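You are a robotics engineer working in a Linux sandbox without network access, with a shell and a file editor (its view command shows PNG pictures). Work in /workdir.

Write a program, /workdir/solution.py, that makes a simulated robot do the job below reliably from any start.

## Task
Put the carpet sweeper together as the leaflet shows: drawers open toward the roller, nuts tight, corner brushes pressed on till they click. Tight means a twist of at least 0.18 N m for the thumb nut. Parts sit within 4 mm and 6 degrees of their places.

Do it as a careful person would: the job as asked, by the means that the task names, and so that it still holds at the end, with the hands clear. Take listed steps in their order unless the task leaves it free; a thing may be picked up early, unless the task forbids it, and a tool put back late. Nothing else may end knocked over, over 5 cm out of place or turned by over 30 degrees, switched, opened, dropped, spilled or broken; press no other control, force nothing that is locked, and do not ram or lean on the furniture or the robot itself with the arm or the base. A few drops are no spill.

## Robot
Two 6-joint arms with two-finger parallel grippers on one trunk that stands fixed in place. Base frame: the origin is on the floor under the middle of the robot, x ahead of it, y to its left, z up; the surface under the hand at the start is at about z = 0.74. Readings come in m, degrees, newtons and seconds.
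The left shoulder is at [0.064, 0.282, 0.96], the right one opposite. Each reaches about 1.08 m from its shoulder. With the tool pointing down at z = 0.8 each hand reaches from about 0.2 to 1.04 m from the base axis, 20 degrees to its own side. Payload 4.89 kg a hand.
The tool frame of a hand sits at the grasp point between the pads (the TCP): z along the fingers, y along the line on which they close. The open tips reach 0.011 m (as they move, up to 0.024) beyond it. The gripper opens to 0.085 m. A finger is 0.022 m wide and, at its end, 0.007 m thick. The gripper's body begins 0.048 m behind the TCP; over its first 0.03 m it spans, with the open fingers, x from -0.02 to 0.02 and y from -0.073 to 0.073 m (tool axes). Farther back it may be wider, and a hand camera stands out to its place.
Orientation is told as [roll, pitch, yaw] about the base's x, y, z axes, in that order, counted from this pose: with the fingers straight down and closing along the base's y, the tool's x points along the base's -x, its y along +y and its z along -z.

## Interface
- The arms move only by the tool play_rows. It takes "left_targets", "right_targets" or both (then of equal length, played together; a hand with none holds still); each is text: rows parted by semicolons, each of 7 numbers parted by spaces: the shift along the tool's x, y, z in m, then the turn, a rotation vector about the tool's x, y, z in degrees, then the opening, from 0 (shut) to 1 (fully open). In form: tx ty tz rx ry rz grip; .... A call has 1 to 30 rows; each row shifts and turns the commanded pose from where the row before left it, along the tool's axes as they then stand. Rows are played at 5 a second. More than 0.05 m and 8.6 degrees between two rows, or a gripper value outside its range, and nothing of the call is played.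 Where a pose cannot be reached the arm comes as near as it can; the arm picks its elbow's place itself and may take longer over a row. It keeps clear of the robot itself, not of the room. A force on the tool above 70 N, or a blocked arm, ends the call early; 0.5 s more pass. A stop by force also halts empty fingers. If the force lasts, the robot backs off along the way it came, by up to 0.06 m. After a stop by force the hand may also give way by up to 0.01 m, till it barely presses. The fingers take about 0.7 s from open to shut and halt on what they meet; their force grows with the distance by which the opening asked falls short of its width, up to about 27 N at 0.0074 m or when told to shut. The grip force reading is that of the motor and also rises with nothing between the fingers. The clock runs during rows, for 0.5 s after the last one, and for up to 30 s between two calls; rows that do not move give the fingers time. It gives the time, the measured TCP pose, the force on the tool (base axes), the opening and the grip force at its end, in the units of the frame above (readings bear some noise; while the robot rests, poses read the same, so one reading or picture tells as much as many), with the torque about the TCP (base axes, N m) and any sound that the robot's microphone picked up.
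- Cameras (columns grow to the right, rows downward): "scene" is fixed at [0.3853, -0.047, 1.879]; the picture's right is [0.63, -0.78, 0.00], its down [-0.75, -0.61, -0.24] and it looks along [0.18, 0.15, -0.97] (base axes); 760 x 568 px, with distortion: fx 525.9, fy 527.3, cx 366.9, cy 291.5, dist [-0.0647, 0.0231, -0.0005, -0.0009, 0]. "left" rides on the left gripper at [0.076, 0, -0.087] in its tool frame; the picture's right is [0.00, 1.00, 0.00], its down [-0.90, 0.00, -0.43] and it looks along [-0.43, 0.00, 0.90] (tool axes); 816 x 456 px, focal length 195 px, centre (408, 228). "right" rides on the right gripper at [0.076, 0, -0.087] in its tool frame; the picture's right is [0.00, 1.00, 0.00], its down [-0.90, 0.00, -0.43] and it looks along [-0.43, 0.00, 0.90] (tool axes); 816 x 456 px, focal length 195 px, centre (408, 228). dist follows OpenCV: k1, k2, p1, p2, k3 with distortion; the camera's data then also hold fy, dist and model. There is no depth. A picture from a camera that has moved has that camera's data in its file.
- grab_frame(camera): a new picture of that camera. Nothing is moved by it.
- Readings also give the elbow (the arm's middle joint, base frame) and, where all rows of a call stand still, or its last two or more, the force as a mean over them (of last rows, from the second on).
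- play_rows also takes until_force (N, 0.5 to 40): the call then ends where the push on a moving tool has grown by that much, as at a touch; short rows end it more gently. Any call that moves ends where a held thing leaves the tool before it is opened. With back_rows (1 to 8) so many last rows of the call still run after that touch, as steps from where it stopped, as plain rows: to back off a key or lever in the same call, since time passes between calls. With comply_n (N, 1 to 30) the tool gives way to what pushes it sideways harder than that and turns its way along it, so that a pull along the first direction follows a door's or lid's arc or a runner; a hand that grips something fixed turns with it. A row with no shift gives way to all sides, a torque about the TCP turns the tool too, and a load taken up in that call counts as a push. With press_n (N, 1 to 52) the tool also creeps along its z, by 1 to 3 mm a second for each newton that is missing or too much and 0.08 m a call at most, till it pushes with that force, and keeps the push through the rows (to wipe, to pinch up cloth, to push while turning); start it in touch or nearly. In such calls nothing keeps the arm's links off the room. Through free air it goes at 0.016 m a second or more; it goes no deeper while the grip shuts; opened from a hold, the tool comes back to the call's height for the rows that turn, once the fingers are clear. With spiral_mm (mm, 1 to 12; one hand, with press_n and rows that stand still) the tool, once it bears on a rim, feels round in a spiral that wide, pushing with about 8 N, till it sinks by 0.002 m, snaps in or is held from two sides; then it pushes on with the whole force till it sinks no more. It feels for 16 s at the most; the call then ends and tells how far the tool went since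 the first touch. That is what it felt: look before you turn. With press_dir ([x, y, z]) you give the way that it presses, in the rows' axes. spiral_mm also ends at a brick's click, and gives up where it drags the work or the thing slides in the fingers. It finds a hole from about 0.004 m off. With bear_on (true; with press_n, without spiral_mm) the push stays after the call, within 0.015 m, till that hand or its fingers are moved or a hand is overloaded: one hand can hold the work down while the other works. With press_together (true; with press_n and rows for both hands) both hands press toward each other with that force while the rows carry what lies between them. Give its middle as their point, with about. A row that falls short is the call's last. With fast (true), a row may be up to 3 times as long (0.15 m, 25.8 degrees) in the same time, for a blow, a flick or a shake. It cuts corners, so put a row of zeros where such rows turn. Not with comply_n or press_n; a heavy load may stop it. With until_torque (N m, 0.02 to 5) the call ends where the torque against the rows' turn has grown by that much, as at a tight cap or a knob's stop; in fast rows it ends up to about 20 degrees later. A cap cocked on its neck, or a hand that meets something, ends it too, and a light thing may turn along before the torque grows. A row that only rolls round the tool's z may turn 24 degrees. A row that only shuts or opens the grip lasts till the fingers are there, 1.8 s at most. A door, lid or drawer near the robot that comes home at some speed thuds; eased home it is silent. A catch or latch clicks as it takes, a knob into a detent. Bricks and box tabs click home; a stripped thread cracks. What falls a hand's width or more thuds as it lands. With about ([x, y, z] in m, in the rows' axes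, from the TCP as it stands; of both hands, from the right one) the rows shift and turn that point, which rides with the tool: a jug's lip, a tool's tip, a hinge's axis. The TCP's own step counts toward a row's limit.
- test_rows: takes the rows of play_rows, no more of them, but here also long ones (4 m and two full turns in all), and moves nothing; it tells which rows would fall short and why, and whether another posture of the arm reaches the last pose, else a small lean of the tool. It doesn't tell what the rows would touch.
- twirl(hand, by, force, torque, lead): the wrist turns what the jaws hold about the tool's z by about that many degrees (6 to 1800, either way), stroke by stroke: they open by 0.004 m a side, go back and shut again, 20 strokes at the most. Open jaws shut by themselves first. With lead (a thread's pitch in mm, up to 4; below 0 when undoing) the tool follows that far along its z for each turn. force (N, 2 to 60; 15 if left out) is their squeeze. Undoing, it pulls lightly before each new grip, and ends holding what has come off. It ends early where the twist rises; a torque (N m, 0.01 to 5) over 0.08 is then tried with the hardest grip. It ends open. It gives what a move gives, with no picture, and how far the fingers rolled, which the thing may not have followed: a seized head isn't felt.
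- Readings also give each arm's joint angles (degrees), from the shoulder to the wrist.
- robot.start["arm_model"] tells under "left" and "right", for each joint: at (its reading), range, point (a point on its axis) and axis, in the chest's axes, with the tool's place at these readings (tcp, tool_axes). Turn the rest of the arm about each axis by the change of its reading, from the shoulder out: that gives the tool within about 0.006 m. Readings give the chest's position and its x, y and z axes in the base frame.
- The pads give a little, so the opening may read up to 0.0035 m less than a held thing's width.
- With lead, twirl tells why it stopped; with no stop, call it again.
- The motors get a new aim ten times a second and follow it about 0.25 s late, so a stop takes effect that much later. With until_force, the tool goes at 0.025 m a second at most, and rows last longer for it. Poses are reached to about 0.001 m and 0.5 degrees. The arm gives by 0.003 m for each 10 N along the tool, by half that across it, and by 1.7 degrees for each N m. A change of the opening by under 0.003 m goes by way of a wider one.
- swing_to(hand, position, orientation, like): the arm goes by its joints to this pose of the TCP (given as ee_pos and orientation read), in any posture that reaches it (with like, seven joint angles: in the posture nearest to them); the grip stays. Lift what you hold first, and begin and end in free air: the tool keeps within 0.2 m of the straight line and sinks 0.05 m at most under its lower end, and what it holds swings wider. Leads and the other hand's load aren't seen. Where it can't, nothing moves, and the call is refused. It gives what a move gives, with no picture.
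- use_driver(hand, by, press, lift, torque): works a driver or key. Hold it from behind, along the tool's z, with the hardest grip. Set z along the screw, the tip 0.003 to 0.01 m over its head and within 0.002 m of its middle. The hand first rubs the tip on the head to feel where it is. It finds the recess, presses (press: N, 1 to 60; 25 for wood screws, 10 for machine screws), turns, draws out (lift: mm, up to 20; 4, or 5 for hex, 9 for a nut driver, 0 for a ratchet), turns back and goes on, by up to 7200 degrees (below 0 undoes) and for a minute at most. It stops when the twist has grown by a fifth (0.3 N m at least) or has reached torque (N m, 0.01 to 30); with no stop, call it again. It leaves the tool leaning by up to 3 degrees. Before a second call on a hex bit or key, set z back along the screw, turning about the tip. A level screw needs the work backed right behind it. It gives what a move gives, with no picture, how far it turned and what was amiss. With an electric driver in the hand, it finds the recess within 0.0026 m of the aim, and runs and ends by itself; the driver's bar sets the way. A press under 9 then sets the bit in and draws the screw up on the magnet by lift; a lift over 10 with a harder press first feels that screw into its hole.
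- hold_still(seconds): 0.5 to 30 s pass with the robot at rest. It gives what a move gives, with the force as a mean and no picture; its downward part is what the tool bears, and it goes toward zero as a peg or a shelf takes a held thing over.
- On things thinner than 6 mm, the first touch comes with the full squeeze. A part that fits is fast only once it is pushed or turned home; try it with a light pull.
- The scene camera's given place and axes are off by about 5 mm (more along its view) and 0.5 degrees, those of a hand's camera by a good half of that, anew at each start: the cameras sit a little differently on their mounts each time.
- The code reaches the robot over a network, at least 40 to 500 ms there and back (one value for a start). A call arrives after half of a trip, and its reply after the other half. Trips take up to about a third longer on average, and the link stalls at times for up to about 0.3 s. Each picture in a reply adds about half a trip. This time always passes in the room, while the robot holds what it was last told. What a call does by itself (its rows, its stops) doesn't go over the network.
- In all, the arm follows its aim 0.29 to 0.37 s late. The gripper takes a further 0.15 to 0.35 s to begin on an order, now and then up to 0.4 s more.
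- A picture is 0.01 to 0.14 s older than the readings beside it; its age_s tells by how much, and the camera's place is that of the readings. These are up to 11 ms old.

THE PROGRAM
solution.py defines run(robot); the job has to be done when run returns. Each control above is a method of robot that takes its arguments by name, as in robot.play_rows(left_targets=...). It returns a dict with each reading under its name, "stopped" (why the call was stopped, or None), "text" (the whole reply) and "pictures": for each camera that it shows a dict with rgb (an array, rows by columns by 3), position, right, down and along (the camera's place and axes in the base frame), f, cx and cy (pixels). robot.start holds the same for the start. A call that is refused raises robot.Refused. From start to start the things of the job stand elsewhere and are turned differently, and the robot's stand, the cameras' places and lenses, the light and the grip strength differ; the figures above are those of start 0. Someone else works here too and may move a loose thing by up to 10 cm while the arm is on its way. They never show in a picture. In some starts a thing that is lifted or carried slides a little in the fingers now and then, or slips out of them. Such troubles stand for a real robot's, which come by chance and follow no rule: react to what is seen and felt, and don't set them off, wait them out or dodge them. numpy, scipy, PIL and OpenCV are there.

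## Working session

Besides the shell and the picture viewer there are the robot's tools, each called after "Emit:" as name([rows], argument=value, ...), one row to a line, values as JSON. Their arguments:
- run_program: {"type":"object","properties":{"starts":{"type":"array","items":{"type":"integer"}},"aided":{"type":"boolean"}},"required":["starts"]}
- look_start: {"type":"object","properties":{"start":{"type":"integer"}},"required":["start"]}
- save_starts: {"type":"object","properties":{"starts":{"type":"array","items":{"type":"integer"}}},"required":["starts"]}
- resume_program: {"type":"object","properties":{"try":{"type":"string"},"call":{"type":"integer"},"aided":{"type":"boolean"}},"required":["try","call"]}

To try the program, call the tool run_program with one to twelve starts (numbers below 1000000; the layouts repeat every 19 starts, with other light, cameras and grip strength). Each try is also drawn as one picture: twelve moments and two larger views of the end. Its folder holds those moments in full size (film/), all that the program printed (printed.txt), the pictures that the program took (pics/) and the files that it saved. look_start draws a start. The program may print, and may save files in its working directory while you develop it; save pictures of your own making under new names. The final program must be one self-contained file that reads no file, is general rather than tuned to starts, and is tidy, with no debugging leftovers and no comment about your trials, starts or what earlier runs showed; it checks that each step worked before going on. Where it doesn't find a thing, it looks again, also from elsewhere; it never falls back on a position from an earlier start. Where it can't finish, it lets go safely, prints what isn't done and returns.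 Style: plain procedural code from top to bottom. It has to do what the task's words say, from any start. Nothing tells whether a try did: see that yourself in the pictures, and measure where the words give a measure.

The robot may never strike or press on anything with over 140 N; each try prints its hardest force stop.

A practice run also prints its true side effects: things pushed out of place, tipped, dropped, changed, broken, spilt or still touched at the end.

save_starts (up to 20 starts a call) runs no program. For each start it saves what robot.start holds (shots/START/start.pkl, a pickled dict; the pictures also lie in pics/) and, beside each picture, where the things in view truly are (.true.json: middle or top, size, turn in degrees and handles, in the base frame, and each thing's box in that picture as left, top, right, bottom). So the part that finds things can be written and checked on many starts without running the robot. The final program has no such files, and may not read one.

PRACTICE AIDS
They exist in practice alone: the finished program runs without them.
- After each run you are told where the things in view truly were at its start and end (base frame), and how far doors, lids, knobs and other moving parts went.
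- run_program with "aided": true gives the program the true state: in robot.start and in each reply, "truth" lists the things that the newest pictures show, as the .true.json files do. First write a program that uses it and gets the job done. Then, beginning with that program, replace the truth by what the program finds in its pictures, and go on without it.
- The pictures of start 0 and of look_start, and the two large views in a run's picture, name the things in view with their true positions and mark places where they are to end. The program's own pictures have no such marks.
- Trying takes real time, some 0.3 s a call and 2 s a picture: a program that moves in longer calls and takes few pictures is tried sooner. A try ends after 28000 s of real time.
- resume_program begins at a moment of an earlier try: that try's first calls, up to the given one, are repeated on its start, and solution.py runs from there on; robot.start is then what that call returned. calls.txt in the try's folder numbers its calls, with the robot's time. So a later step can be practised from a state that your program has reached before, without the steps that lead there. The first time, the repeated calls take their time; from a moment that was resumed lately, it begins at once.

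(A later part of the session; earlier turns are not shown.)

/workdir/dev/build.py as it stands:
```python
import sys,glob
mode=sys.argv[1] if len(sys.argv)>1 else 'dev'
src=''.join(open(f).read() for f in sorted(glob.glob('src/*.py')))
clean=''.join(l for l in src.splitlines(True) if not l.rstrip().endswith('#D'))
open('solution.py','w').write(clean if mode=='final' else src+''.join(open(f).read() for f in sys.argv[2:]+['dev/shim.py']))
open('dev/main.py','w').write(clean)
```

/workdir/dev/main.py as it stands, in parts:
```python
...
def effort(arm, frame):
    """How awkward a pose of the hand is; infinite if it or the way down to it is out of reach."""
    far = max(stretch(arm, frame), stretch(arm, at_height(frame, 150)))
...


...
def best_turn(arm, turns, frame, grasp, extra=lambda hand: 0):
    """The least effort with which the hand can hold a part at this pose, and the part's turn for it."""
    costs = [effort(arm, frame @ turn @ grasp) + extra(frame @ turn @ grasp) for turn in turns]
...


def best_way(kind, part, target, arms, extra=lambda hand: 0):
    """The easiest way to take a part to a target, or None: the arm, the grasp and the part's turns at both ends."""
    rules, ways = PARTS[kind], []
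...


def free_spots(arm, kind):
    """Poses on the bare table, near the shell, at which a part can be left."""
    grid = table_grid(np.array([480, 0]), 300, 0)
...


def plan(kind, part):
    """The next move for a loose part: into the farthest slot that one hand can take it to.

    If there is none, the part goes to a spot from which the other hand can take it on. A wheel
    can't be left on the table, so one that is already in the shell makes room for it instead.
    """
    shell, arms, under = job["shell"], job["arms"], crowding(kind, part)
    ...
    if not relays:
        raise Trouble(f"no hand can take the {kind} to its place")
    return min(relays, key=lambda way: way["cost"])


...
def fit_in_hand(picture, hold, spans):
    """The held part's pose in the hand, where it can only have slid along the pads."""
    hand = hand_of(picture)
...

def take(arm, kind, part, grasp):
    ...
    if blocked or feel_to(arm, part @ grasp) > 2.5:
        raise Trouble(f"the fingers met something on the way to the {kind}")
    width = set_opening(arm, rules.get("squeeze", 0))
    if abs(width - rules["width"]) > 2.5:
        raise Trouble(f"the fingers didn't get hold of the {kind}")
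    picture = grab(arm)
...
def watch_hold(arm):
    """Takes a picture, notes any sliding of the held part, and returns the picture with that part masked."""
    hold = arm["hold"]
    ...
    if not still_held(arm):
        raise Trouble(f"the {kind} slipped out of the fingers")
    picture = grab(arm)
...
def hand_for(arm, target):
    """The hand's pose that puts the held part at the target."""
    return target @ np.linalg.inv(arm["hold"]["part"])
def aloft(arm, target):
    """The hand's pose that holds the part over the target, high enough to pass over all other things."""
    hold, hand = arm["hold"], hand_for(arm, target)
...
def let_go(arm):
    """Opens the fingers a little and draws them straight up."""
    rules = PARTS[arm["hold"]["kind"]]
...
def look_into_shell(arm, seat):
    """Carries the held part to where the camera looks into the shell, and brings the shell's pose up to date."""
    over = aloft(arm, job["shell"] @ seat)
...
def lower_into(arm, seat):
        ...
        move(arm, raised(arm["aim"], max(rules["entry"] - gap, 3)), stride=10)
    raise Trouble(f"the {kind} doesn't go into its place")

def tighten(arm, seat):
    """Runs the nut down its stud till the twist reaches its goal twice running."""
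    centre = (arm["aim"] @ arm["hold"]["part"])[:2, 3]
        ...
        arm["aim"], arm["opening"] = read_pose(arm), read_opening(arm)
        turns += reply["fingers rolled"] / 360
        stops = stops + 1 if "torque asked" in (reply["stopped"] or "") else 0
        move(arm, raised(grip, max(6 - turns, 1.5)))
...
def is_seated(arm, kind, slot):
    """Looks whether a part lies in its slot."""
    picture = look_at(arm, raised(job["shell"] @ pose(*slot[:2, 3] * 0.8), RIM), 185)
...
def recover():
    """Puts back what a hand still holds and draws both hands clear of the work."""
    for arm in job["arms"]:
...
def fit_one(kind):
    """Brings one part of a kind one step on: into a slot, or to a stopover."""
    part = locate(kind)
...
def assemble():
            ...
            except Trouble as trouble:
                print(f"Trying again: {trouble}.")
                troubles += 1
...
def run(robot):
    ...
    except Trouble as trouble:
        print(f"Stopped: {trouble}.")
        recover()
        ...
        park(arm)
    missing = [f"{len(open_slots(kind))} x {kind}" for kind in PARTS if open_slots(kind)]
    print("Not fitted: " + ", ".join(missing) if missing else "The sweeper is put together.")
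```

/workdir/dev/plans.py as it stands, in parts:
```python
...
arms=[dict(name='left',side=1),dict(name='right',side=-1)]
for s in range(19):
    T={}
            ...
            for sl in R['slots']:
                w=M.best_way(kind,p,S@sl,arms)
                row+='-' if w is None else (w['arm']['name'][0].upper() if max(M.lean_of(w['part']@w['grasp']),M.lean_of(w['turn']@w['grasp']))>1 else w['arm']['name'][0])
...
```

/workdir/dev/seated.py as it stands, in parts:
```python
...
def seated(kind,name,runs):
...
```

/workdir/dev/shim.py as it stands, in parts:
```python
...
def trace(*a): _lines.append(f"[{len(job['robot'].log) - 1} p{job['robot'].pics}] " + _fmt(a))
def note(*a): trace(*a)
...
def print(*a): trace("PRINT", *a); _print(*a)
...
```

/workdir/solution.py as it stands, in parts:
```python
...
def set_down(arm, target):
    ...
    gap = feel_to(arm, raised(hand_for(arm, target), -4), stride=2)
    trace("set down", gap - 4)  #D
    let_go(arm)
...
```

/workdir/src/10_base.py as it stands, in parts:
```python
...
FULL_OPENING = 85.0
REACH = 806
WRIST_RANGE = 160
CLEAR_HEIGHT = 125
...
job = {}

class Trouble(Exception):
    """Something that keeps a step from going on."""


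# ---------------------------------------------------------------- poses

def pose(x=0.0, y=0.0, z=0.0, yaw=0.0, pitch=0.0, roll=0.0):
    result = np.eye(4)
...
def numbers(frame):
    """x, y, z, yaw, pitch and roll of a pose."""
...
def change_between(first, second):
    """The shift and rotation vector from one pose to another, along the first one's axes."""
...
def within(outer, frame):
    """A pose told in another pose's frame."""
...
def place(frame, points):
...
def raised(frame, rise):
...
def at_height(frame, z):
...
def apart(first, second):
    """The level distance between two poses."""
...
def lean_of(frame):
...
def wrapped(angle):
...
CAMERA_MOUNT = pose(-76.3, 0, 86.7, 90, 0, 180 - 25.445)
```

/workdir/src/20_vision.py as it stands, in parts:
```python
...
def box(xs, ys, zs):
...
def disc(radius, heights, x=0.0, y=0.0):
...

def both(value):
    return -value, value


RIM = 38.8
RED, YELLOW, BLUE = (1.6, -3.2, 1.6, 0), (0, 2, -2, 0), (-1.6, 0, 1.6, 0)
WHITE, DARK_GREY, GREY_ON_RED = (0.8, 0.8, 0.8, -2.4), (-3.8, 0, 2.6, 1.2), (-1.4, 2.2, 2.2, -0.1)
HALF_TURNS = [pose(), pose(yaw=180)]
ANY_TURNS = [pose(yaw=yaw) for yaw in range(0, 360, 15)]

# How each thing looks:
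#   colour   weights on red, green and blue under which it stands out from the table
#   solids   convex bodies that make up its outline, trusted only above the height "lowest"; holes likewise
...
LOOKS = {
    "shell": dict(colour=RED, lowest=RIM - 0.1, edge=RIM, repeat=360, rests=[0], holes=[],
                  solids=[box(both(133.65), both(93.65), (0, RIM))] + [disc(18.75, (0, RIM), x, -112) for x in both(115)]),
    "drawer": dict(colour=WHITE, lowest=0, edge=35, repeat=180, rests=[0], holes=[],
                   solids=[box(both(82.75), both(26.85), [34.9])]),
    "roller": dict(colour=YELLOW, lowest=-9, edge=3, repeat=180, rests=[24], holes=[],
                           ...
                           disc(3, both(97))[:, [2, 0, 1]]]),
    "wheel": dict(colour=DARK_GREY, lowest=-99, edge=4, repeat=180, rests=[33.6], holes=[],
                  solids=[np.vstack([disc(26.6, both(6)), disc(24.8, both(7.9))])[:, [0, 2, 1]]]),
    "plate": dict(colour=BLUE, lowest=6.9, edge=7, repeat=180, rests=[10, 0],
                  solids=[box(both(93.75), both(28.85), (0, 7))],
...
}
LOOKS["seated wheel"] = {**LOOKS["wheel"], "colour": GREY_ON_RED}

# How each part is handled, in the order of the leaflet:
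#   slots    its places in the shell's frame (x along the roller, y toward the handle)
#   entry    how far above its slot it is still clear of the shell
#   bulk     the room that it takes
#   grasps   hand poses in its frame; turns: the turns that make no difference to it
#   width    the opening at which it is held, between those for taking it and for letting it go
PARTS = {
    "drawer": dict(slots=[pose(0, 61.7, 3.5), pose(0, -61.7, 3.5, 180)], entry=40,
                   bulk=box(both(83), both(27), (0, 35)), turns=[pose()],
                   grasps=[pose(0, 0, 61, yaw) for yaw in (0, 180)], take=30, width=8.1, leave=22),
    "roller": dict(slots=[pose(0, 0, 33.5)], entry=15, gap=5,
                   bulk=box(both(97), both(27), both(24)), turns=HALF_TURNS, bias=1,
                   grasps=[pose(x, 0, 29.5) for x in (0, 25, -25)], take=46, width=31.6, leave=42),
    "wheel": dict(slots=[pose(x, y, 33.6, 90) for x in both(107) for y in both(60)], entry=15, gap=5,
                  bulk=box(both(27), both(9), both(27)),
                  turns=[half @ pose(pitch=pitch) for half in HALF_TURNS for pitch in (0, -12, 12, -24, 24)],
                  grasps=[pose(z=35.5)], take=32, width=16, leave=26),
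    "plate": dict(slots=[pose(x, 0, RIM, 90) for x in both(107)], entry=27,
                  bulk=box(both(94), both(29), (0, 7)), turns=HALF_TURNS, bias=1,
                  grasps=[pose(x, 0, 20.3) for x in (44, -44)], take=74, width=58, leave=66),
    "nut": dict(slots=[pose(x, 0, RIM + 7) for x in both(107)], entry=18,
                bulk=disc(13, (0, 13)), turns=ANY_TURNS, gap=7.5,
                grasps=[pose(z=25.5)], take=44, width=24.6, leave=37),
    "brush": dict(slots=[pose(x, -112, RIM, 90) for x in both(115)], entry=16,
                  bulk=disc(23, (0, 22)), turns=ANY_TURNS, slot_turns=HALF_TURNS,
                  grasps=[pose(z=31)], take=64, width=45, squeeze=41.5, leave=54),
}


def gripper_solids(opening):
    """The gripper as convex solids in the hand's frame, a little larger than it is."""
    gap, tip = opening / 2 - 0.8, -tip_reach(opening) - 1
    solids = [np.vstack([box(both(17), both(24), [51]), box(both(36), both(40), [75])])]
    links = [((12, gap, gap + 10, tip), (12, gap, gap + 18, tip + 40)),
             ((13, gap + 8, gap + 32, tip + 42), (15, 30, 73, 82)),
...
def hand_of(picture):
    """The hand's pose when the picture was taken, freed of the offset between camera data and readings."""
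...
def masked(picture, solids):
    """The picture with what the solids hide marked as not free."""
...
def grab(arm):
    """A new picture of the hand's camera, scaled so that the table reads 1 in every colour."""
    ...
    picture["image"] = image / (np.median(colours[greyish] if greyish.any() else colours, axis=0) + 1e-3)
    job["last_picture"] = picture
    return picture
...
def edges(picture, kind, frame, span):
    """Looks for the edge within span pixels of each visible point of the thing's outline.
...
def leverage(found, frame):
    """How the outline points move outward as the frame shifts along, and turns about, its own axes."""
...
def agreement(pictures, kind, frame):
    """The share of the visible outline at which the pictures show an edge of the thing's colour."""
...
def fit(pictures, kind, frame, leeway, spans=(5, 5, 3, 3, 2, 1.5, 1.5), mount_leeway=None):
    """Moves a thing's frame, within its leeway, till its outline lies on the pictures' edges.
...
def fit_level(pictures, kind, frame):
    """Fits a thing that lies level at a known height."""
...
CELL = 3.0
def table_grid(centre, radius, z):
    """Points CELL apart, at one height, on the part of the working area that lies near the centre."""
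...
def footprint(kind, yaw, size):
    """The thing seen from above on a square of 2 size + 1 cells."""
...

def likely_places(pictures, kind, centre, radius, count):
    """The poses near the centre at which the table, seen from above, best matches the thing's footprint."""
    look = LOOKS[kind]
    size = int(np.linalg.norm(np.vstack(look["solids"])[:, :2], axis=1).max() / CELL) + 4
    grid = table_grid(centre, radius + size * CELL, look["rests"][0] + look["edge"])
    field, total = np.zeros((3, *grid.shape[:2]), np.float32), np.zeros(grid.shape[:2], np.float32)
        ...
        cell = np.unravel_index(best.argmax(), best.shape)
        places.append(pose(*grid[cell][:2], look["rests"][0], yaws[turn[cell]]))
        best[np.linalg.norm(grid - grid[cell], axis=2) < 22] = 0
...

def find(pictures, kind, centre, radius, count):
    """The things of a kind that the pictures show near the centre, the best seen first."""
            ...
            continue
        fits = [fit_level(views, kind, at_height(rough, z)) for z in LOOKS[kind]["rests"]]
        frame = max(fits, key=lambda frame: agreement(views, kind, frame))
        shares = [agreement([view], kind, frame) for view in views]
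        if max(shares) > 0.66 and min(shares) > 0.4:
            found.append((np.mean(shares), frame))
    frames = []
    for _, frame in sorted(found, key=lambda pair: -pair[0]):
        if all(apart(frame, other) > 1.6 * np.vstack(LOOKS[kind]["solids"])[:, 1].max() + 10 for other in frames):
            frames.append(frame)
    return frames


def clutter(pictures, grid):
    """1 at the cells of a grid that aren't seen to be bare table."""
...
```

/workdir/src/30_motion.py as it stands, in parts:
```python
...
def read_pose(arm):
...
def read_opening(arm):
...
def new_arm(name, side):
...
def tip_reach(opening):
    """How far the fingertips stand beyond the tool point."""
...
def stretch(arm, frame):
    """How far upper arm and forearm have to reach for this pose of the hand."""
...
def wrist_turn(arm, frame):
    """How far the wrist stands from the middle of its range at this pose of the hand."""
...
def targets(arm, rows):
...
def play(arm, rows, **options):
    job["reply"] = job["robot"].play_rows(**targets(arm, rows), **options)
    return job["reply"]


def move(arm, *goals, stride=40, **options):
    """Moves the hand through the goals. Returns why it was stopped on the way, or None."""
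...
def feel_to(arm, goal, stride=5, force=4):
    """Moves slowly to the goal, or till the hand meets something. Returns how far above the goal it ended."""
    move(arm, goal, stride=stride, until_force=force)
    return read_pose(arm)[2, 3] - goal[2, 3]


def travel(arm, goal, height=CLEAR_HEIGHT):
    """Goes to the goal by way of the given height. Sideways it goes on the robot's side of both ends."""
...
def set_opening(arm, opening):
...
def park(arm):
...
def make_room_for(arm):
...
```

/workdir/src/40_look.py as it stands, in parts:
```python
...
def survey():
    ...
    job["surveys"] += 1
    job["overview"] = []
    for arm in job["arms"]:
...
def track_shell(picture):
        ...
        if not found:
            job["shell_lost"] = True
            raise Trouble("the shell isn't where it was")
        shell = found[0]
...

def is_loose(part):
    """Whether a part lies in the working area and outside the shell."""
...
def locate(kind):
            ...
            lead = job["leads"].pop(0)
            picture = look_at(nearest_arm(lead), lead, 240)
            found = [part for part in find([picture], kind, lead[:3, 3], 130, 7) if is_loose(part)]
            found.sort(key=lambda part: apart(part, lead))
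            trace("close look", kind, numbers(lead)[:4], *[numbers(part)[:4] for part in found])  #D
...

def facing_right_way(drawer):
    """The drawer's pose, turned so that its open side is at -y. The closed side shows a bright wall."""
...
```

```bash
cd /workdir && cp -r src /tmp/src_before && python3 - <<'EOF'
def sub(p,pairs):
    s=open(p).read()
    for a,b in pairs:
        assert s.count(a)==1,(p,a,s.count(a))
        s=s.replace(a,b)
    open(p,'w').write(s)
def between(p,a,b):
    s=open(p).read(); return s[s.index(a):s.index(b)]

sub('src/10_base.py',[('''class Trouble(Exception):
    """Something that keeps a step from going on."""
''','''class Trouble(Exception):
    """Something that keeps a step from going on."""


class DeadEnd(Trouble):
    """A trouble that another try won't mend."""
''')])

P='src/20_vision.py'
sub(P,[('''def both(value):
    return -value, value
''','''def both(value):
    return -value, value


def leaning(grasp, pivot, leans):
    """A grasp leant about a line that lies the given length below the tool point, with the fingertips kept as high."""
    return [raised(grasp @ pose(z=-pivot, pitch=lean) @ pose(z=pivot), 11 * abs(np.sin(np.radians(lean)))) for lean in leans]
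'''),
('''ANY_TURNS = [pose(yaw=yaw) for yaw in range(0, 360, 15)]
''','''ANY_TURNS = [pose(yaw=yaw) for yaw in range(0, 360, 15)]
LEANS = 0, -12, 12, -22, 22
TYRE = np.vstack([disc(26.6, both(6)), disc(24.8, both(7.9))])
'''),
('''rests=[33.6], holes=[],
                  solids=[np.vstack([disc(26.6, both(6)), disc(24.8, both(7.9))])[:, [0, 2, 1]]]),
''','''rests=[33.6, 26.6], holes=[],
                  solids=[TYRE[:, [0, 2, 1]]]),
    "seated wheel": dict(colour=GREY_ON_RED, lowest=5, edge=8, repeat=180, rests=[0], holes=[],
                         solids=[TYRE[:, [0, 2, 1]]]),
    "lying wheel": dict(colour=DARK_GREY, lowest=-99, edge=0, repeat=360, rests=[19.3],
                        solids=[place(pose(pitch=30), TYRE)], holes=[place(pose(pitch=30), disc(19, [8]))]),
'''),
('''LOOKS["seated wheel"] = {**LOOKS["wheel"], "colour": GREY_ON_RED}
''',''),
(between(P,'# How each part is handled','def gripper_solids'),'''# How each part is handled, in the order of the leaflet:
#   slots    its places in the shell's frame (x along the roller, y toward the handle)
#   entry    how far above its slot it is still clear of the shell
#   chamfer  the heights above its slot between which it rests on a slope; below them it is in
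#   bulk     the room that it takes
#   grasps   hand poses in its frame, the first being liked best
#   turns    the turns that make no difference to it; last_turns, if only these do for setting it down
#   width    the opening at which it is held, between those for taking it and for letting it go
#   squeeze  the opening asked for, if the grip has to be soft
PARTS = {
    "drawer": dict(slots=[pose(0, 61.7, 3.5), pose(0, -61.7, 3.5, 180)], entry=40, chamfer=(2, 2),
                   bulk=box(both(83), both(27), (0, 35)), turns=[pose()], take=30, width=8.1, leave=22,
                   grasps=[grasp @ half for grasp in leaning(pose(z=61), 24, LEANS) for half in HALF_TURNS]),
    "roller": dict(slots=[pose(0, 0, 33.5)], entry=15, chamfer=(2, 6),
                   bulk=box(both(97), both(27), both(24)), turns=HALF_TURNS, take=46, width=31.6, leave=42,
                   grasps=[pose(x, 0, 29.5) for x in (0, 25, -25)]),
    "wheel": dict(slots=[pose(x, y, 33.6, 90) for x in both(107) for y in both(60)], entry=15, chamfer=(2, 6),
                  bulk=box(both(27), both(9), both(27)), take=32, width=16, leave=26, grasps=[pose(z=35.5)],
                  turns=[half @ pose(pitch=lean) for half in HALF_TURNS for lean in LEANS]),
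    "lying wheel": dict(slots=[], bulk=LOOKS["lying wheel"]["solids"][0], take=74, width=53, leave=66,
                        grasps=[pose(pitch=-30) @ pose(z=11) @ half for half in HALF_TURNS],
                        turns=[pose()], last_turns=[turn @ pose(pitch=60) for turn in ANY_TURNS[::2]]),
    "plate": dict(slots=[pose(x, 0, RIM, 90) for x in both(107)], entry=27, chamfer=(2, 2),
                  bulk=box(both(94), both(29), (0, 7)), turns=HALF_TURNS, take=74, width=58, leave=66,
                  grasps=[pose(x, 0, 20.3) for x in (44, -44)]),
    "nut": dict(slots=[pose(x, 0, RIM + 7) for x in both(107)], entry=18, chamfer=(7.5, 11.5),
                bulk=disc(13, (0, 13)), turns=ANY_TURNS, take=44, width=24.6, leave=37, grasps=[pose(z=25.5)]),
    "brush": dict(slots=[pose(x, -112, RIM, 90) for x in both(115)], entry=16, chamfer=(3, 8.8),
                  bulk=disc(23, (0, 22)), turns=ANY_TURNS, last_turns=HALF_TURNS,
                  take=64, width=45, squeeze=41.5, leave=54, grasps=leaning(pose(z=31), 12, LEANS[:3])),
}


'''),
('''def likely_places(pictures, kind, centre, radius, count):
    """The poses near the centre at which the table, seen from above, best matches the thing's footprint."""
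    look = LOOKS[kind]
''','''def likely_places(pictures, kind, centre, radius, count, rise=0):
    """The poses near the centre, that much above the table, at which the view best matches the thing's footprint."""
    look = LOOKS[kind]
    height = look["rests"][0] + rise
'''),
('look["rests"][0] + look["edge"])','height + look["edge"])'),
('pose(*grid[cell][:2], look["rests"][0], yaws','pose(*grid[cell][:2], height, yaws'),
('''        fits = [fit_level(views, kind, at_height(rough, z)) for z in LOOKS[kind]["rests"]]
        frame = max(fits, key=lambda frame: agreement(views, kind, frame))
''','''        rests = LOOKS[kind]["rests"]
        height = fit(views, kind, rough, [6, 6, 10, 0, 0, 4])[2, 3] if len(rests) > 1 else 0
        frame = fit_level(views, kind, at_height(rough, min(rests, key=lambda rest: abs(rest - height))))
        trace("height", kind, height, agreement(views, kind, frame)) if len(rests) > 1 and len(pictures) < 3 and agreement(views, kind, frame) > 0.5 else 0  #D
'''),
('''    frames = []
    for _, frame in sorted(found, key=lambda pair: -pair[0]):
        if all(apart(frame, other) > 1.6 * np.vstack(LOOKS[kind]["solids"])[:, 1].max() + 10 for other in frames):
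            frames.append(frame)
    return frames
''','''    return [frame for _, _, frame in distinct(found)]
'''),
('found.append((np.mean(shares), frame))','found.append((np.mean(shares), kind, frame))'),
('''def find(pictures, kind''','''def distinct(findings):
    """The findings (agreement, kind, pose) that don't lie on a better one, the best first."""
    kept = []
    for share, kind, frame in sorted(findings, key=lambda finding: -finding[0]):
        if all(apart(frame, other) > 1.6 * np.vstack(LOOKS[kind]["solids"])[:, 1].max() + 10 for _, _, other in kept):
            kept.append((share, kind, frame))
    return kept


def find(pictures, kind'''),
('''def clutter(pictures''','''def find_tumbled(pictures, kind, centre, radius):
    """Findings of a thing near the centre that may lie tilted, and on top of other things."""
    found = []
    for rise in 0, 20, RIM, RIM + 15:
        for rough in likely_places(pictures, kind, centre, radius, 4, rise):
            leeway = [8, 8, 12, 12, 12, 15 if LOOKS[kind]["repeat"] else 0]
            frame = fit(pictures, kind, rough, leeway, (9, 7, 5, 4, 3, 3, 2, 2, 1.5, 1.5))
            found.append((agreement(pictures, kind, frame), kind, frame))
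    return [finding for finding in found if finding[0] > 0.55]


def clutter(pictures'''),
])

sub('src/30_motion.py',[('''    job["reply"] = job["robot"].play_rows(**targets(arm, rows), **options)
    return job["reply"]
''','''    job["reply"] = reply = job["robot"].play_rows(**targets(arm, rows), **options)
    job["clicked"] |= any(sound in str(reply.get("heard")) for sound in ("snap", "click"))
    return reply
'''),
('''    move(arm, goal, stride=stride, until_force=force)
    return read_pose(arm)[2, 3] - goal[2, 3]
''','''    if move(arm, goal, stride=stride, until_force=force) and apart(arm["aim"], goal) < 2.5:
        arm["aim"] = at_height(goal, arm["aim"][2, 3])
    return read_pose(arm)[2, 3] - goal[2, 3]


def bear_down(arm, force):
    """Presses down lightly for a moment, giving way to all sides."""
    down = read_pose(arm)[2, :3] * [1, -1, 1]
    play(arm, [np.zeros(6)] * 7, press_n=force, comply_n=1, press_dir=down.round(4).tolist())
    arm["aim"] = read_pose(arm)
''')])

P='src/40_look.py'
sub(P,[('''            job["shell_lost"] = True
''',''),
('''def is_loose(part):''','''def revisit_shell():
    """Makes sure of the shell's pose, and searches anew if it is gone from there."""
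    try:
        track_shell(look_at(nearest_arm(job["shell"]), raised(job["shell"], RIM), 220))
    except Trouble:
        search_shell()


def is_loose(part):'''),
('''            picture = look_at(nearest_arm(lead), lead, 240)
            found = [part for part in find([picture], kind, lead[:3, 3], 130, 7) if is_loose(part)]
''','''            tilts = (-18, 0) if len(LOOKS[kind]["rests"]) > 1 else (0,)
            pictures = [look_at(nearest_arm(lead), lead, 240, tilt=tilt) for tilt in tilts]
            found = [part for part in find(pictures, kind, lead[:3, 3], 130, 7) if is_loose(part)]
'''),
('''def facing_right_way(''','''def look_for_stray(kind, near):
    """Looks from three sides for a part that has fallen and doesn't lie as a loose part should.

    Gives the name for how it lies and its pose, or None. Parts that lie well become leads.
    """
    pictures = [look_at(nearest_arm(near), at_height(near, 30), 225, turn, tilt) for turn, tilt in ((-80, 16), (0, -10), (80, 16))]
    names = ("wheel", "seated wheel", "lying wheel") if kind == "wheel" else (kind,)
    fitted = [job["shell"] @ slot for name, slot in job["fitted"] if name == kind]
    for share, name, part in distinct(sum((find_tumbled(pictures, name, near[:3, 3], 150) for name in names), [])):
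        name = kind if name == "seated wheel" else name
        trace("stray?", name, share, numbers(part))  #D
        rests = min(abs(part[2, 3] - rest) for rest in LOOKS[kind]["rests"]) < 3.5 and lean_of(part) < 6
        if name == kind and rests and is_loose(part):
            job["leads"] = [part] + [lead for lead in job["leads"] if apart(lead, part) > 20]
        elif all(apart(part, other) > 10 for other in fitted):
            return name, part
    return None


def facing_right_way('''),
])
EOF
cat > src/50_task.py <<'EOF'


# ---------------------------------------------------------------- choosing a hand and a grip

def effort(arm, frame):
    """How awkward a pose of the hand is; infinite if it or the way down to it is out of reach."""
    far = max(stretch(arm, frame), stretch(arm, at_height(frame, 150)))
    turn = abs(wrist_turn(arm, frame))
    if far > REACH or turn > WRIST_RANGE:
        return np.inf
    return (turn / 90) ** 2 + lean_of(frame) / 6 + (far / REACH) ** 8


def hindrance(kind, part):
    """A function that tells how much speaks against a pose of the hand on a part.

    That is: grips like it that have failed, and at a round part what lies under the open fingers.
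    """
    marked = np.zeros((0, 3))
    if not LOOKS[kind]["repeat"]:
        grid = table_grid(part[:3, 3], 90, 10)
        marked = grid[clutter([job["last_picture"]], grid) > 0]
    gap = PARTS[kind]["take"] / 2

    def against(hand):
        x, y, _ = abs(place(np.linalg.inv(hand), marked)).T
        failures = sum(apart(hand, grip) < 6 and abs(hand[:3, 1] @ grip[:3, 1]) > 0.85 for grip in job["failed_grips"])
        return np.sum((x < 16) & (y > gap) & (y < gap + 26)) / 15 + 20 * failures
    return against


def best_turn(arm, turns, frame, grasp, against=lambda hand: 0):
    """The least effort with which the hand can hold a part at this pose, and the part's turn for it."""
    costs = [effort(arm, frame @ turn @ grasp) + against(frame @ turn @ grasp) for turn in turns]
    return min(costs), turns[int(np.argmin(costs))]


def best_way(kind, part, target, against=lambda hand: 0):
    """The easiest way to take a part to a target, or None: the arm, the grasp and the part's turns at both ends."""
    rules, ways = PARTS[kind], []
    for arm in job["arms"]:
        for grasp in rules["grasps"]:
            taking, first = best_turn(arm, rules["turns"], part, grasp, against)
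            leaving, last = best_turn(arm, rules.get("last_turns", rules["turns"]), target, grasp)
            cost = taking + leaving + (apart(grasp, rules["grasps"][0]) > 20)
            ways.append(dict(cost=cost, kind=kind, arm=arm, grasp=grasp, part=part @ first, turn=last))
    way = min(ways, key=lambda way: way["cost"])
    return way if np.isfinite(way["cost"]) else None


def free_spots(arm, kind):
    """Poses on the bare table, near the shell, at which a part can be left."""
    grid = table_grid(np.array([480, 0]), 300, 0)
    room = CELL * cv2.distanceTransform(1 - clutter(job["overview"], grid), cv2.DIST_L2, 5)
    picture = look_at(arm, pose(*grid[np.unravel_index(room.argmax(), room.shape)]), 330)
    room = CELL * cv2.distanceTransform(1 - clutter([picture], grid), cv2.DIST_L2, 5)
    needed = np.linalg.norm(PARTS[kind]["bulk"][:, :2], axis=1).max() + 45
    spots = grid[::8, ::8][room[::8, ::8] > min(needed, room.max() - 10)]
    spots = sorted(spots, key=lambda spot: np.linalg.norm(spot - job["shell"][:3, 3]))[:8]
    return [pose(*spot[:2], LOOKS[kind]["rests"][-1], yaw) for spot in spots for yaw in (0, 90, -90)]


def stopover(kind, name, part, slot=None):
    """The easiest way for a part to a spot on the table from which it can be taken on to the slot, if one is given."""
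    against, ways = hindrance(name, part), []
    for spot in free_spots(nearest_arm(part), kind):
        way = best_way(name, part, spot, against)
        onward = {"cost": 0} if slot is None else best_way(kind, spot, job["shell"] @ slot)
        if way and onward:
            ways.append({**way, "cost": way["cost"] + onward["cost"], "spot": spot})
    if not ways:
        raise Trouble(f"no hand can take the {kind} to its place")
    return min(ways, key=lambda way: way["cost"])


def plan(kind, part):
    """The next move for a loose part: into the farthest slot that one hand can take it to.

    If there is none, the part goes to a spot from which the other hand can take it on.
    For a wheel, which might roll away there, one that is already in the shell makes room instead.
    """
    shell, against = job["shell"], hindrance(kind, part)
    slots = sorted(open_slots(kind), key=lambda slot: -apart(shell @ slot, part))
    for slot in slots:
        way = best_way(kind, part, shell @ slot, against)
        if way:
            return {**way, "slot": slot}
    for source in (slot for name, slot in job["fitted"] if name == kind == "wheel"):
        way = best_way(kind, shell @ source, shell @ slots[0])
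        if way and best_way(kind, part, shell @ source):
            return {**way, "slot": slots[0], "source": source}
    return stopover(kind, kind, part, slots[0])


# ---------------------------------------------------------------- taking and carrying

def fit_in_hand(picture, hold, spans):
    """The held part's pose in the hand, where it can only have slid along the pads."""
    hand = hand_of(picture)
    roll = 10 if hold["kind"] == "brush" else 0
    seen = fit([picture], hold["kind"], hand @ hold["seen"], [2, 0.3, 5, roll, 8, 0.2], spans)
    return within(hand, seen)


def grip(arm, kind, part, grasp, stray):
    """Closes the fingers on a part, looking again on the way down, and notes how it sits in the hand."""
    rules, in_view = PARTS[kind], is_loose(part) and not stray
    make_room_for(arm)
    arm["opening"] = rules["take"]
    travel(arm, at_height(part @ grasp, max(CLEAR_HEIGHT, (part @ grasp)[2, 3] + 40)))
    blocked = feel_to(arm, raised(part @ grasp, 28)) > 2.5
    part = confirm(grab(arm), kind, part) if in_view else part
    job["failed_grips"].append(part @ grasp)
    if blocked or feel_to(arm, part @ grasp) > (6 if stray else 2.5):
        raise Trouble(f"the fingers met something on the way to the {kind}")
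    width = set_opening(arm, rules.get("squeeze", 0))
    trace("width", width)  #D
    if not (width > arm["opening"] + 1.5 if stray else abs(width - rules["width"]) < 2.5):
        raise Trouble(f"the fingers didn't get hold of the {kind}")
    job["failed_grips"].pop()
    picture = grab(arm)
    hand = hand_of(picture)
    x, y, z, yaw, pitch, roll = numbers(within(hand, confirm(picture, kind, part, 0.45) if in_view else part))
    held = pose(x, 0, z, 180 * round(yaw / 180), pitch, roll)
    hold = {"kind": kind, "origin": hand @ held, "grasp": grasp, "part": held, "seen": held}
    hold["seen"] = fit_in_hand(picture, hold, (3, 2, 1.5, 1.5))
    trace("held", change_between(np.linalg.inv(grasp), hold["part"]), y, wrapped(2 * yaw) / 2, change_between(hold["part"], hold["seen"]))  #D
    arm["hold"] = hold


def pick_up(way, stray=False):
    """Grips a part and lifts it clear of all other things."""
    arm = way["arm"]
    note("plan", way["kind"], numbers(way["part"]), arm["name"], numbers(way["part"] @ way["grasp"])[3:], numbers(way.get("spot", job["shell"] @ way.get("slot", pose())) @ way["turn"] @ way["grasp"]), [k for k in ("spot", "source") if k in way])  #D
    grip(arm, way["kind"], way["part"], way["grasp"], stray)
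    job["fitted"] = [(kind, slot) for kind, slot in job["fitted"] if slot is not way.get("source")]
    job["leads"] = [lead for lead in job["leads"] if apart(lead, way["part"]) > 20]
    if feel_to(arm, raised(arm["aim"], 15), force=15) < -3 and still_held(arm):
        raise Trouble(f"the {way['kind']} is caught on something")
    carry(arm, aloft(arm, arm["hold"]["origin"]))
    watch_hold(arm)


def still_held(arm):
    return bool(arm["hold"]) and read_opening(arm) > arm["opening"] + 1


def watch_hold(arm):
    """Takes a picture, notes any sliding of the held part, and returns the picture with that part masked."""
    hold = arm["hold"]
    kind = hold["kind"]
    if not still_held(arm):
        raise Trouble(f"the {kind} slipped out of the fingers")
    picture = grab(arm)
    hand = hand_of(picture)
    fits = [fit_in_hand(picture, hold, spans) for spans in ((4, 3, 2, 1.5, 1.5), (12, 8, 5, 3, 2, 1.5, 1.5))]
    before, *shares = (agreement([picture], kind, hand @ frame) for frame in [hold["seen"]] + fits)
    seen = fits[int(np.argmax(shares))]
    shifts = leverage(edges(picture, kind, hand @ seen, 2), hand @ seen) @ change_between(hold["seen"], seen)
    trace("in hand", kind, change_between(hold["seen"], seen), np.sqrt(np.mean(shifts ** 2)), before, *shares, read_opening(arm))  #D
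    if max(shares) > max(before + 0.07, 0.65) and np.mean(shifts ** 2) > 0.8 ** 2:
        note("slid", kind, change_between(hold["seen"], seen))  #D
        hold["part"], hold["seen"] = seen @ within(hold["seen"], hold["part"]), seen
    return masked(picture, [place(hand @ hold["part"], PARTS[kind]["bulk"])])


def hand_for(arm, target):
    """The hand's pose that puts the held part at the target."""
    return target @ np.linalg.inv(arm["hold"]["part"])


def aloft(arm, target):
    """The hand's pose that holds the part over the target, high enough to pass over all other things."""
    hold, hand = arm["hold"], hand_for(arm, target)
    sits = hold["part"], np.linalg.inv(hold["grasp"])
    bottom = min(place(hand @ sit, PARTS[hold["kind"]]["bulk"])[:, 2].min() for sit in sits)
    return raised(hand, max(80 - bottom, 25))


def carry(arm, goal):
    travel(arm, goal, goal[2, 3])


def let_go(arm):
    """Opens the fingers a little and draws them straight up."""
    set_opening(arm, min(FULL_OPENING, max(PARTS[arm["hold"]["kind"]]["leave"], read_opening(arm) + 8)))
    arm["hold"] = None
    move(arm, raised(arm["aim"], 30), at_height(arm["aim"], max(CLEAR_HEIGHT, arm["aim"][2, 3] + 30)), stride=15)


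def set_down(arm, target):
    """Sets the held part down where it is to wait."""
    if apart(arm["aim"], hand_for(arm, target)) > 3:
        carry(arm, aloft(arm, target))
        watch_hold(arm)
    if feel_to(arm, raised(hand_for(arm, target), 12)) < 2.5:
        feel_to(arm, raised(hand_for(arm, target), -12), stride=2)
    trace("set down", change_between(target, read_pose(arm) @ arm["hold"]["part"]))  #D
    let_go(arm)
    job["leads"].insert(0, target)


# ---------------------------------------------------------------- fitting the parts

def open_slots(kind):
    return [slot for slot in PARTS[kind]["slots"] if not any(slot is taken for _, taken in job["fitted"])]


def look_into_shell(arm, seat):
    """Carries the held part to where the camera looks into the shell, and brings the shell's pose up to date."""
    over = aloft(arm, job["shell"] @ seat)
    way = job["shell"][:2, 3] - (over @ CAMERA_MOUNT)[:2, 3]
    views = [pose(*share * way, 15) @ over for share in (0.8, 0.6, 0.4, 0.2)]
    view = next((view for view in views if stretch(arm, view) < REACH and abs(wrist_turn(arm, view)) < WRIST_RANGE + 5), over)
    travel(arm, view, over[2, 3])
    track_shell(watch_hold(arm))


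def lower_once(arm, target):
    """Lowers the held part till it meets something, and eases it down a chamfer. Returns how far it stays short."""
    kind = arm["hold"]["kind"]
    entry, (low, high) = PARTS[kind]["entry"], PARTS[kind]["chamfer"]
    feel_to(arm, raised(hand_for(arm, target), entry))
    watch_hold(arm)
    if np.linalg.norm(change_between(raised(hand_for(arm, target), entry), arm["aim"])) > 1.5:
        feel_to(arm, raised(hand_for(arm, target), entry))
    gap = feel_to(arm, raised(hand_for(arm, target), -5), stride=1.5) - 5
    note("lowered", kind, change_between(target, read_pose(arm) @ arm["hold"]["part"]), job["clicked"])  #D
    progress = 1
    while low <= gap < high and progress > 0.5 and still_held(arm) and not job["clicked"]:
        bear_down(arm, 5.5 if kind == "brush" else 8)
        progress = gap - (arm["aim"] - hand_for(arm, target))[2, 3]
        gap -= progress
        note("eased", kind, change_between(target, read_pose(arm) @ arm["hold"]["part"]), job["clicked"])  #D
    return gap


def lower_into(arm, seat):
    """Lowers the held part into its seat; where it stays short, lifts it and tries close by."""
    kind = arm["hold"]["kind"]
    around = [0.9 * turn[:2, 0] for turn in ANY_TURNS[::6] + ANY_TURNS[3::6]]
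    for attempt, shift in enumerate([(0, 0)] * 2 + around):
        if attempt % 6 == 0:
            look_into_shell(arm, seat)
            carry(arm, aloft(arm, job["shell"] @ seat))
        job["clicked"] = False
        gap = lower_once(arm, job["shell"] @ seat @ pose(*shift))
        if (kind == "brush" and job["clicked"]) or (still_held(arm) and -2.5 < gap < PARTS[kind]["chamfer"][0]):
            return
        move(arm, raised(arm["aim"], max(PARTS[kind]["entry"] - gap, 3)), stride=10)
    raise Trouble(f"the {kind} doesn't go into its place")


def tighten(arm, seat):
    """Runs the nut down its stud till the twist reaches its goal twice running."""
    centre = (arm["aim"] @ arm["hold"]["part"])[:2, 3]
    lowest = at_height(pose(*centre, 0, numbers(arm["aim"])[3]), (seat @ arm["hold"]["grasp"])[2, 3])
    turns, stops = 0, 0
    for _ in range(9):
        job["reply"] = reply = job["robot"].twirl(hand=arm["name"], by=720, lead=1.0, torque=0.25)
        arm["aim"], arm["opening"] = read_pose(arm), read_opening(arm)
        note("twirl", reply["stopped"], reply.get("fingers rolled"), change_between(lowest, arm["aim"]))  #D
        turns += reply.get("fingers rolled", 0) / 360
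        stops = stops + 1 if "torque asked" in (reply["stopped"] or "") else 0
        move(arm, raised(lowest, max(6 - turns, 1.5)))
        if stops == 2:
            break
    if stops < 2 or turns < 4:
        raise DeadEnd("a nut doesn't run down its stud and get tight")


def press_home(arm, seat):
    """Presses a brush that sits on its peg down with the shut fingertips, till it clicks."""
    touching = at_height(pose(*seat[:3, 3], numbers(arm["aim"])[3], numbers(arm["aim"])[4]), seat[2, 3] + 21.6 + tip_reach(0))
    set_opening(arm, 0)
    for force in 9, 18:
        feel_to(arm, raised(touching, 10))
        gap = feel_to(arm, raised(touching, -8), stride=1.5, force=force) - 8
        note("pressed", gap, job["clicked"])  #D
        if job["clicked"]:
            break
    move(arm, at_height(arm["aim"], CLEAR_HEIGHT), stride=15)
    set_opening(arm, FULL_OPENING)
    if not job["clicked"] and abs(gap) > 1:
        raise DeadEnd("a brush doesn't click onto its peg")


def is_seated(arm, kind, slot):
    """Looks whether a part lies in its slot."""
    picture = look_at(arm, raised(job["shell"] @ pose(*slot[:2, 3] * 0.8), RIM), 185)
    track_shell(masked(picture, [place(job["shell"] @ slot, PARTS[kind]["bulk"])]))
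    target, name = job["shell"] @ slot, "seated wheel" if kind == "wheel" else kind
    seen = fit([picture], name, target, [2, 2, 0, 0, 0, 2 if LOOKS[kind]["repeat"] else 0], (3, 2, 1.5, 1.5))
    note("seated", kind, change_between(target, seen), agreement([picture], name, seen))  #D
    return agreement([picture], name, seen) > 0.4


def fit_one(kind):
    """Brings one part of a kind one step on: into a slot, or to a stopover."""
    part = locate(kind)
    way = plan(kind, facing_right_way(part) if kind == "drawer" else part)
    arm = way["arm"]
    pick_up(way)
    if "spot" in way:
        set_down(arm, way["spot"] @ way["turn"])
        return
    lower_into(arm, way["slot"] @ way["turn"])
    seat = job["shell"] @ way["slot"]
    if kind == "nut":
        tighten(arm, seat)
    let_go(arm)
    if kind == "brush" and not job["clicked"]:
        press_home(arm, seat)
    job["fitted"].append((kind, way["slot"]))
    if not is_seated(arm, kind, way["slot"]):
        job["fitted"].pop()
        job["lost_at"] = seat
        raise (DeadEnd if kind in ("nut", "brush") else Trouble)(f"the {kind} isn't seen in its place")


# ---------------------------------------------------------------- when something goes wrong

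def clear_hands():
    """Puts back what a hand still holds and draws both hands clear of the work."""
    for arm in job["arms"]:
        if still_held(arm):
            job["lost_at"] = arm["hold"]["origin"]
            try:
                set_down(arm, arm["hold"]["origin"])
            except Trouble:
                feel_to(arm, at_height(arm["aim"], 25 if still_held(arm) else arm["aim"][2, 3]))
        if arm["hold"]:
            job["lost_at"] = arm["aim"] @ arm["hold"]["part"]
            let_go(arm)
        if arm["aim"][2, 3] < CLEAR_HEIGHT - 5:
            set_opening(arm, min(FULL_OPENING, max(arm["opening"], read_opening(arm) + 10)))
            move(arm, at_height(arm["aim"], CLEAR_HEIGHT), stride=15)


def rescue(kind):
    """Looks where a part was lost, and if it lies awry or in the shell, sets it on the table."""
    stray = look_for_stray(kind, job["lost_at"])
    if stray:
        job["lost_at"] = stray[1]
        way = stopover(kind, *stray)
        pick_up(way, stray=True)
        set_down(way["arm"], way["spot"] @ way["turn"])
    job["lost_at"] = way["spot"] if stray else None


# ---------------------------------------------------------------- the whole job

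def fit_all(kind):
    job["leads"], job["lost_at"], job["failed_grips"] = leads_for(kind), None, []
    troubles = 0
    for _ in range(30):
        if not open_slots(kind):
            return
        try:
            if job["lost_at"] is None:
                fit_one(kind)
            else:
                rescue(kind)
        except Trouble as trouble:
            troubles += 1
            if troubles > 7 or isinstance(trouble, DeadEnd):
                raise
            print(f"Trying again: {trouble}.")
            clear_hands()
            revisit_shell()
    raise DeadEnd(f"the {kind} keeps going astray")


def run(robot):
    job.update(robot=robot, reply=robot.start, fitted=[], leads=[], surveys=0, clicked=False)
    job["arms"] = [new_arm("left", 1), new_arm("right", -1)]
    try:
        search_shell()
        for kind in PARTS:
            if open_slots(kind):
                fit_all(kind)
    except (Trouble, robot.Refused) as trouble:
        print(f"Stopped: {trouble}.")
    try:
        clear_hands()
        for arm in job["arms"]:
            park(arm)
    except (Trouble, robot.Refused) as trouble:
        print(f"The hands aren't parked: {trouble}.")
    missing = [f"{len(open_slots(kind))} x {kind}" for kind in PARTS if open_slots(kind)]
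    print("Not fitted: " + ", ".join(missing) if missing else "The sweeper is put together.")
EOF
python3 dev/build.py dev && cd dev && sed -i "s/M.best_way(kind,p,S@sl,arms)/M.best_way(kind,p,S@sl)/; s/^for s in range(19):/M.job['arms']=arms\nfor s in range(19):/" plans.py && python3 plans.py | grep -E "[-LR]"; python3 -c "
from off import *
log,tags,_=run('016_start8'); print(repr(log[264][2]['heard']))"
```

```text
1 [801.  79. -90.] d:ll,ll r:l w:lllL,lllL,lllL,lllL p:-r,-r n:-r,lr b:rr,lr
2 [646. -20. -89.] d:lr,ll r:l w:llll,llll,llll,llll p:rr,rr n:rr,rr b:lr,rr
3 [638.  -8. -89.] d:rl,ll r:l w:llll,llll,llll,llll p:rr,rr n:rr,lr b:rr,rr
4 [648.  65. -91.] d:ll,ll r:l w:llll,llll,llll,llll p:lr,rr n:lr,lr b:lr,lr
5 [ 741. -133.  -90.] d:rr,Ll r:r w:llL-,llL-,llL-,LLRR p:rr,rr n:rr,rr b:rr,rr
6 [765. -31. -91.] d:rl,ll r:l w:lllL,lllL,lllL,lllL p:rr,rr n:rr,lr b:lr,rr
7 [808. -14. -91.] d:Ll,Ll r:l w:lllL,lllL,LLLL,LLLL p:rr,rr n:-r,-r b:lr,rr
8 [626.  29. -92.] d:ll,ll r:l w:llll,llll,llll,llll p:rr,rr n:rr,rr b:lr,lr
9 [598.  34. -91.] d:ll,ll r:l w:llll,llll,llll,llll p:rr,rr n:rr,rr b:rr,rr
10 [ 809. -131.  -88.] d:-l,-l r:r w:LLL-,LLL-,LLL-,LLL- p:rr,rr n:rr,rr b:rr,rr
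11 [694. -75. -86.] d:ll,ll r:l w:lllL,lllL,lllL,lllL p:rr,rr n:lr,rr b:rr,rr
12 [701.  29. -90.] d:ll,ll r:l w:llll,llll,llll,llll p:rr,rr n:lr,rr b:lr,lr
13 [425. -42.   0.] d:ll,rl r:l w:llll,llll,llll,llll p:rr,rr n:rr,rr b:lr,rr
14 [736. -60. -88.] d:ll,ll r:l w:lllL,lllL,lllL,lllL p:rr,rr n:rr,rr b:rr,lr
15 [708. -21. -91.] d:rr,ll r:l w:llll,llll,llll,llll p:rr,rr n:rr,lr b:rr,rr
16 [708.  30. -91.] d:ll,ll r:l w:llll,llll,llll,llll p:rr,rr n:lr,lr b:rr,rr
17 [748. -20. -96.] d:ll,ll r:l w:lllL,lllL,lllL,lllL p:rr,rr n:rr,rr b:lr,rr
18 [528. -37.  81.] d:ll,lr r:l w:llll,llll,llll,llll p:rr,rr n:rr,rr b:rr,rr
'snap'
```

```bash
cd /workdir && python3 - <<'EOF'
def sub(p,pairs):
    s=open(p).read()
    for a,b in pairs:
        assert s.count(a)==1,(p,a,s.count(a))
        s=s.replace(a,b)
    open(p,'w').write(s)
sub('src/50_task.py',[('''    return bool(arm["hold"]) and read_opening(arm) > arm["opening"] + 1
''','''    hold = arm["hold"]
    return bool(hold) and not hold["dropped"] and read_opening(arm) > max(hold["width"] - 6, arm["opening"] + 0.8)
'''),
('"part": held, "seen": held}','"part": held, "seen": held, "width": width, "dropped": False}')])
sub('src/30_motion.py',[('''("snap", "click"))
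''','''("snap", "click"))
    if arm["hold"] and "left the tool" in (reply["stopped"] or ""):
        arm["hold"]["dropped"] = True
''')])
EOF
python3 dev/build.py dev && python3 -m pyflakes dev/main.py 2>/dev/null
```

```text
(no output)
```

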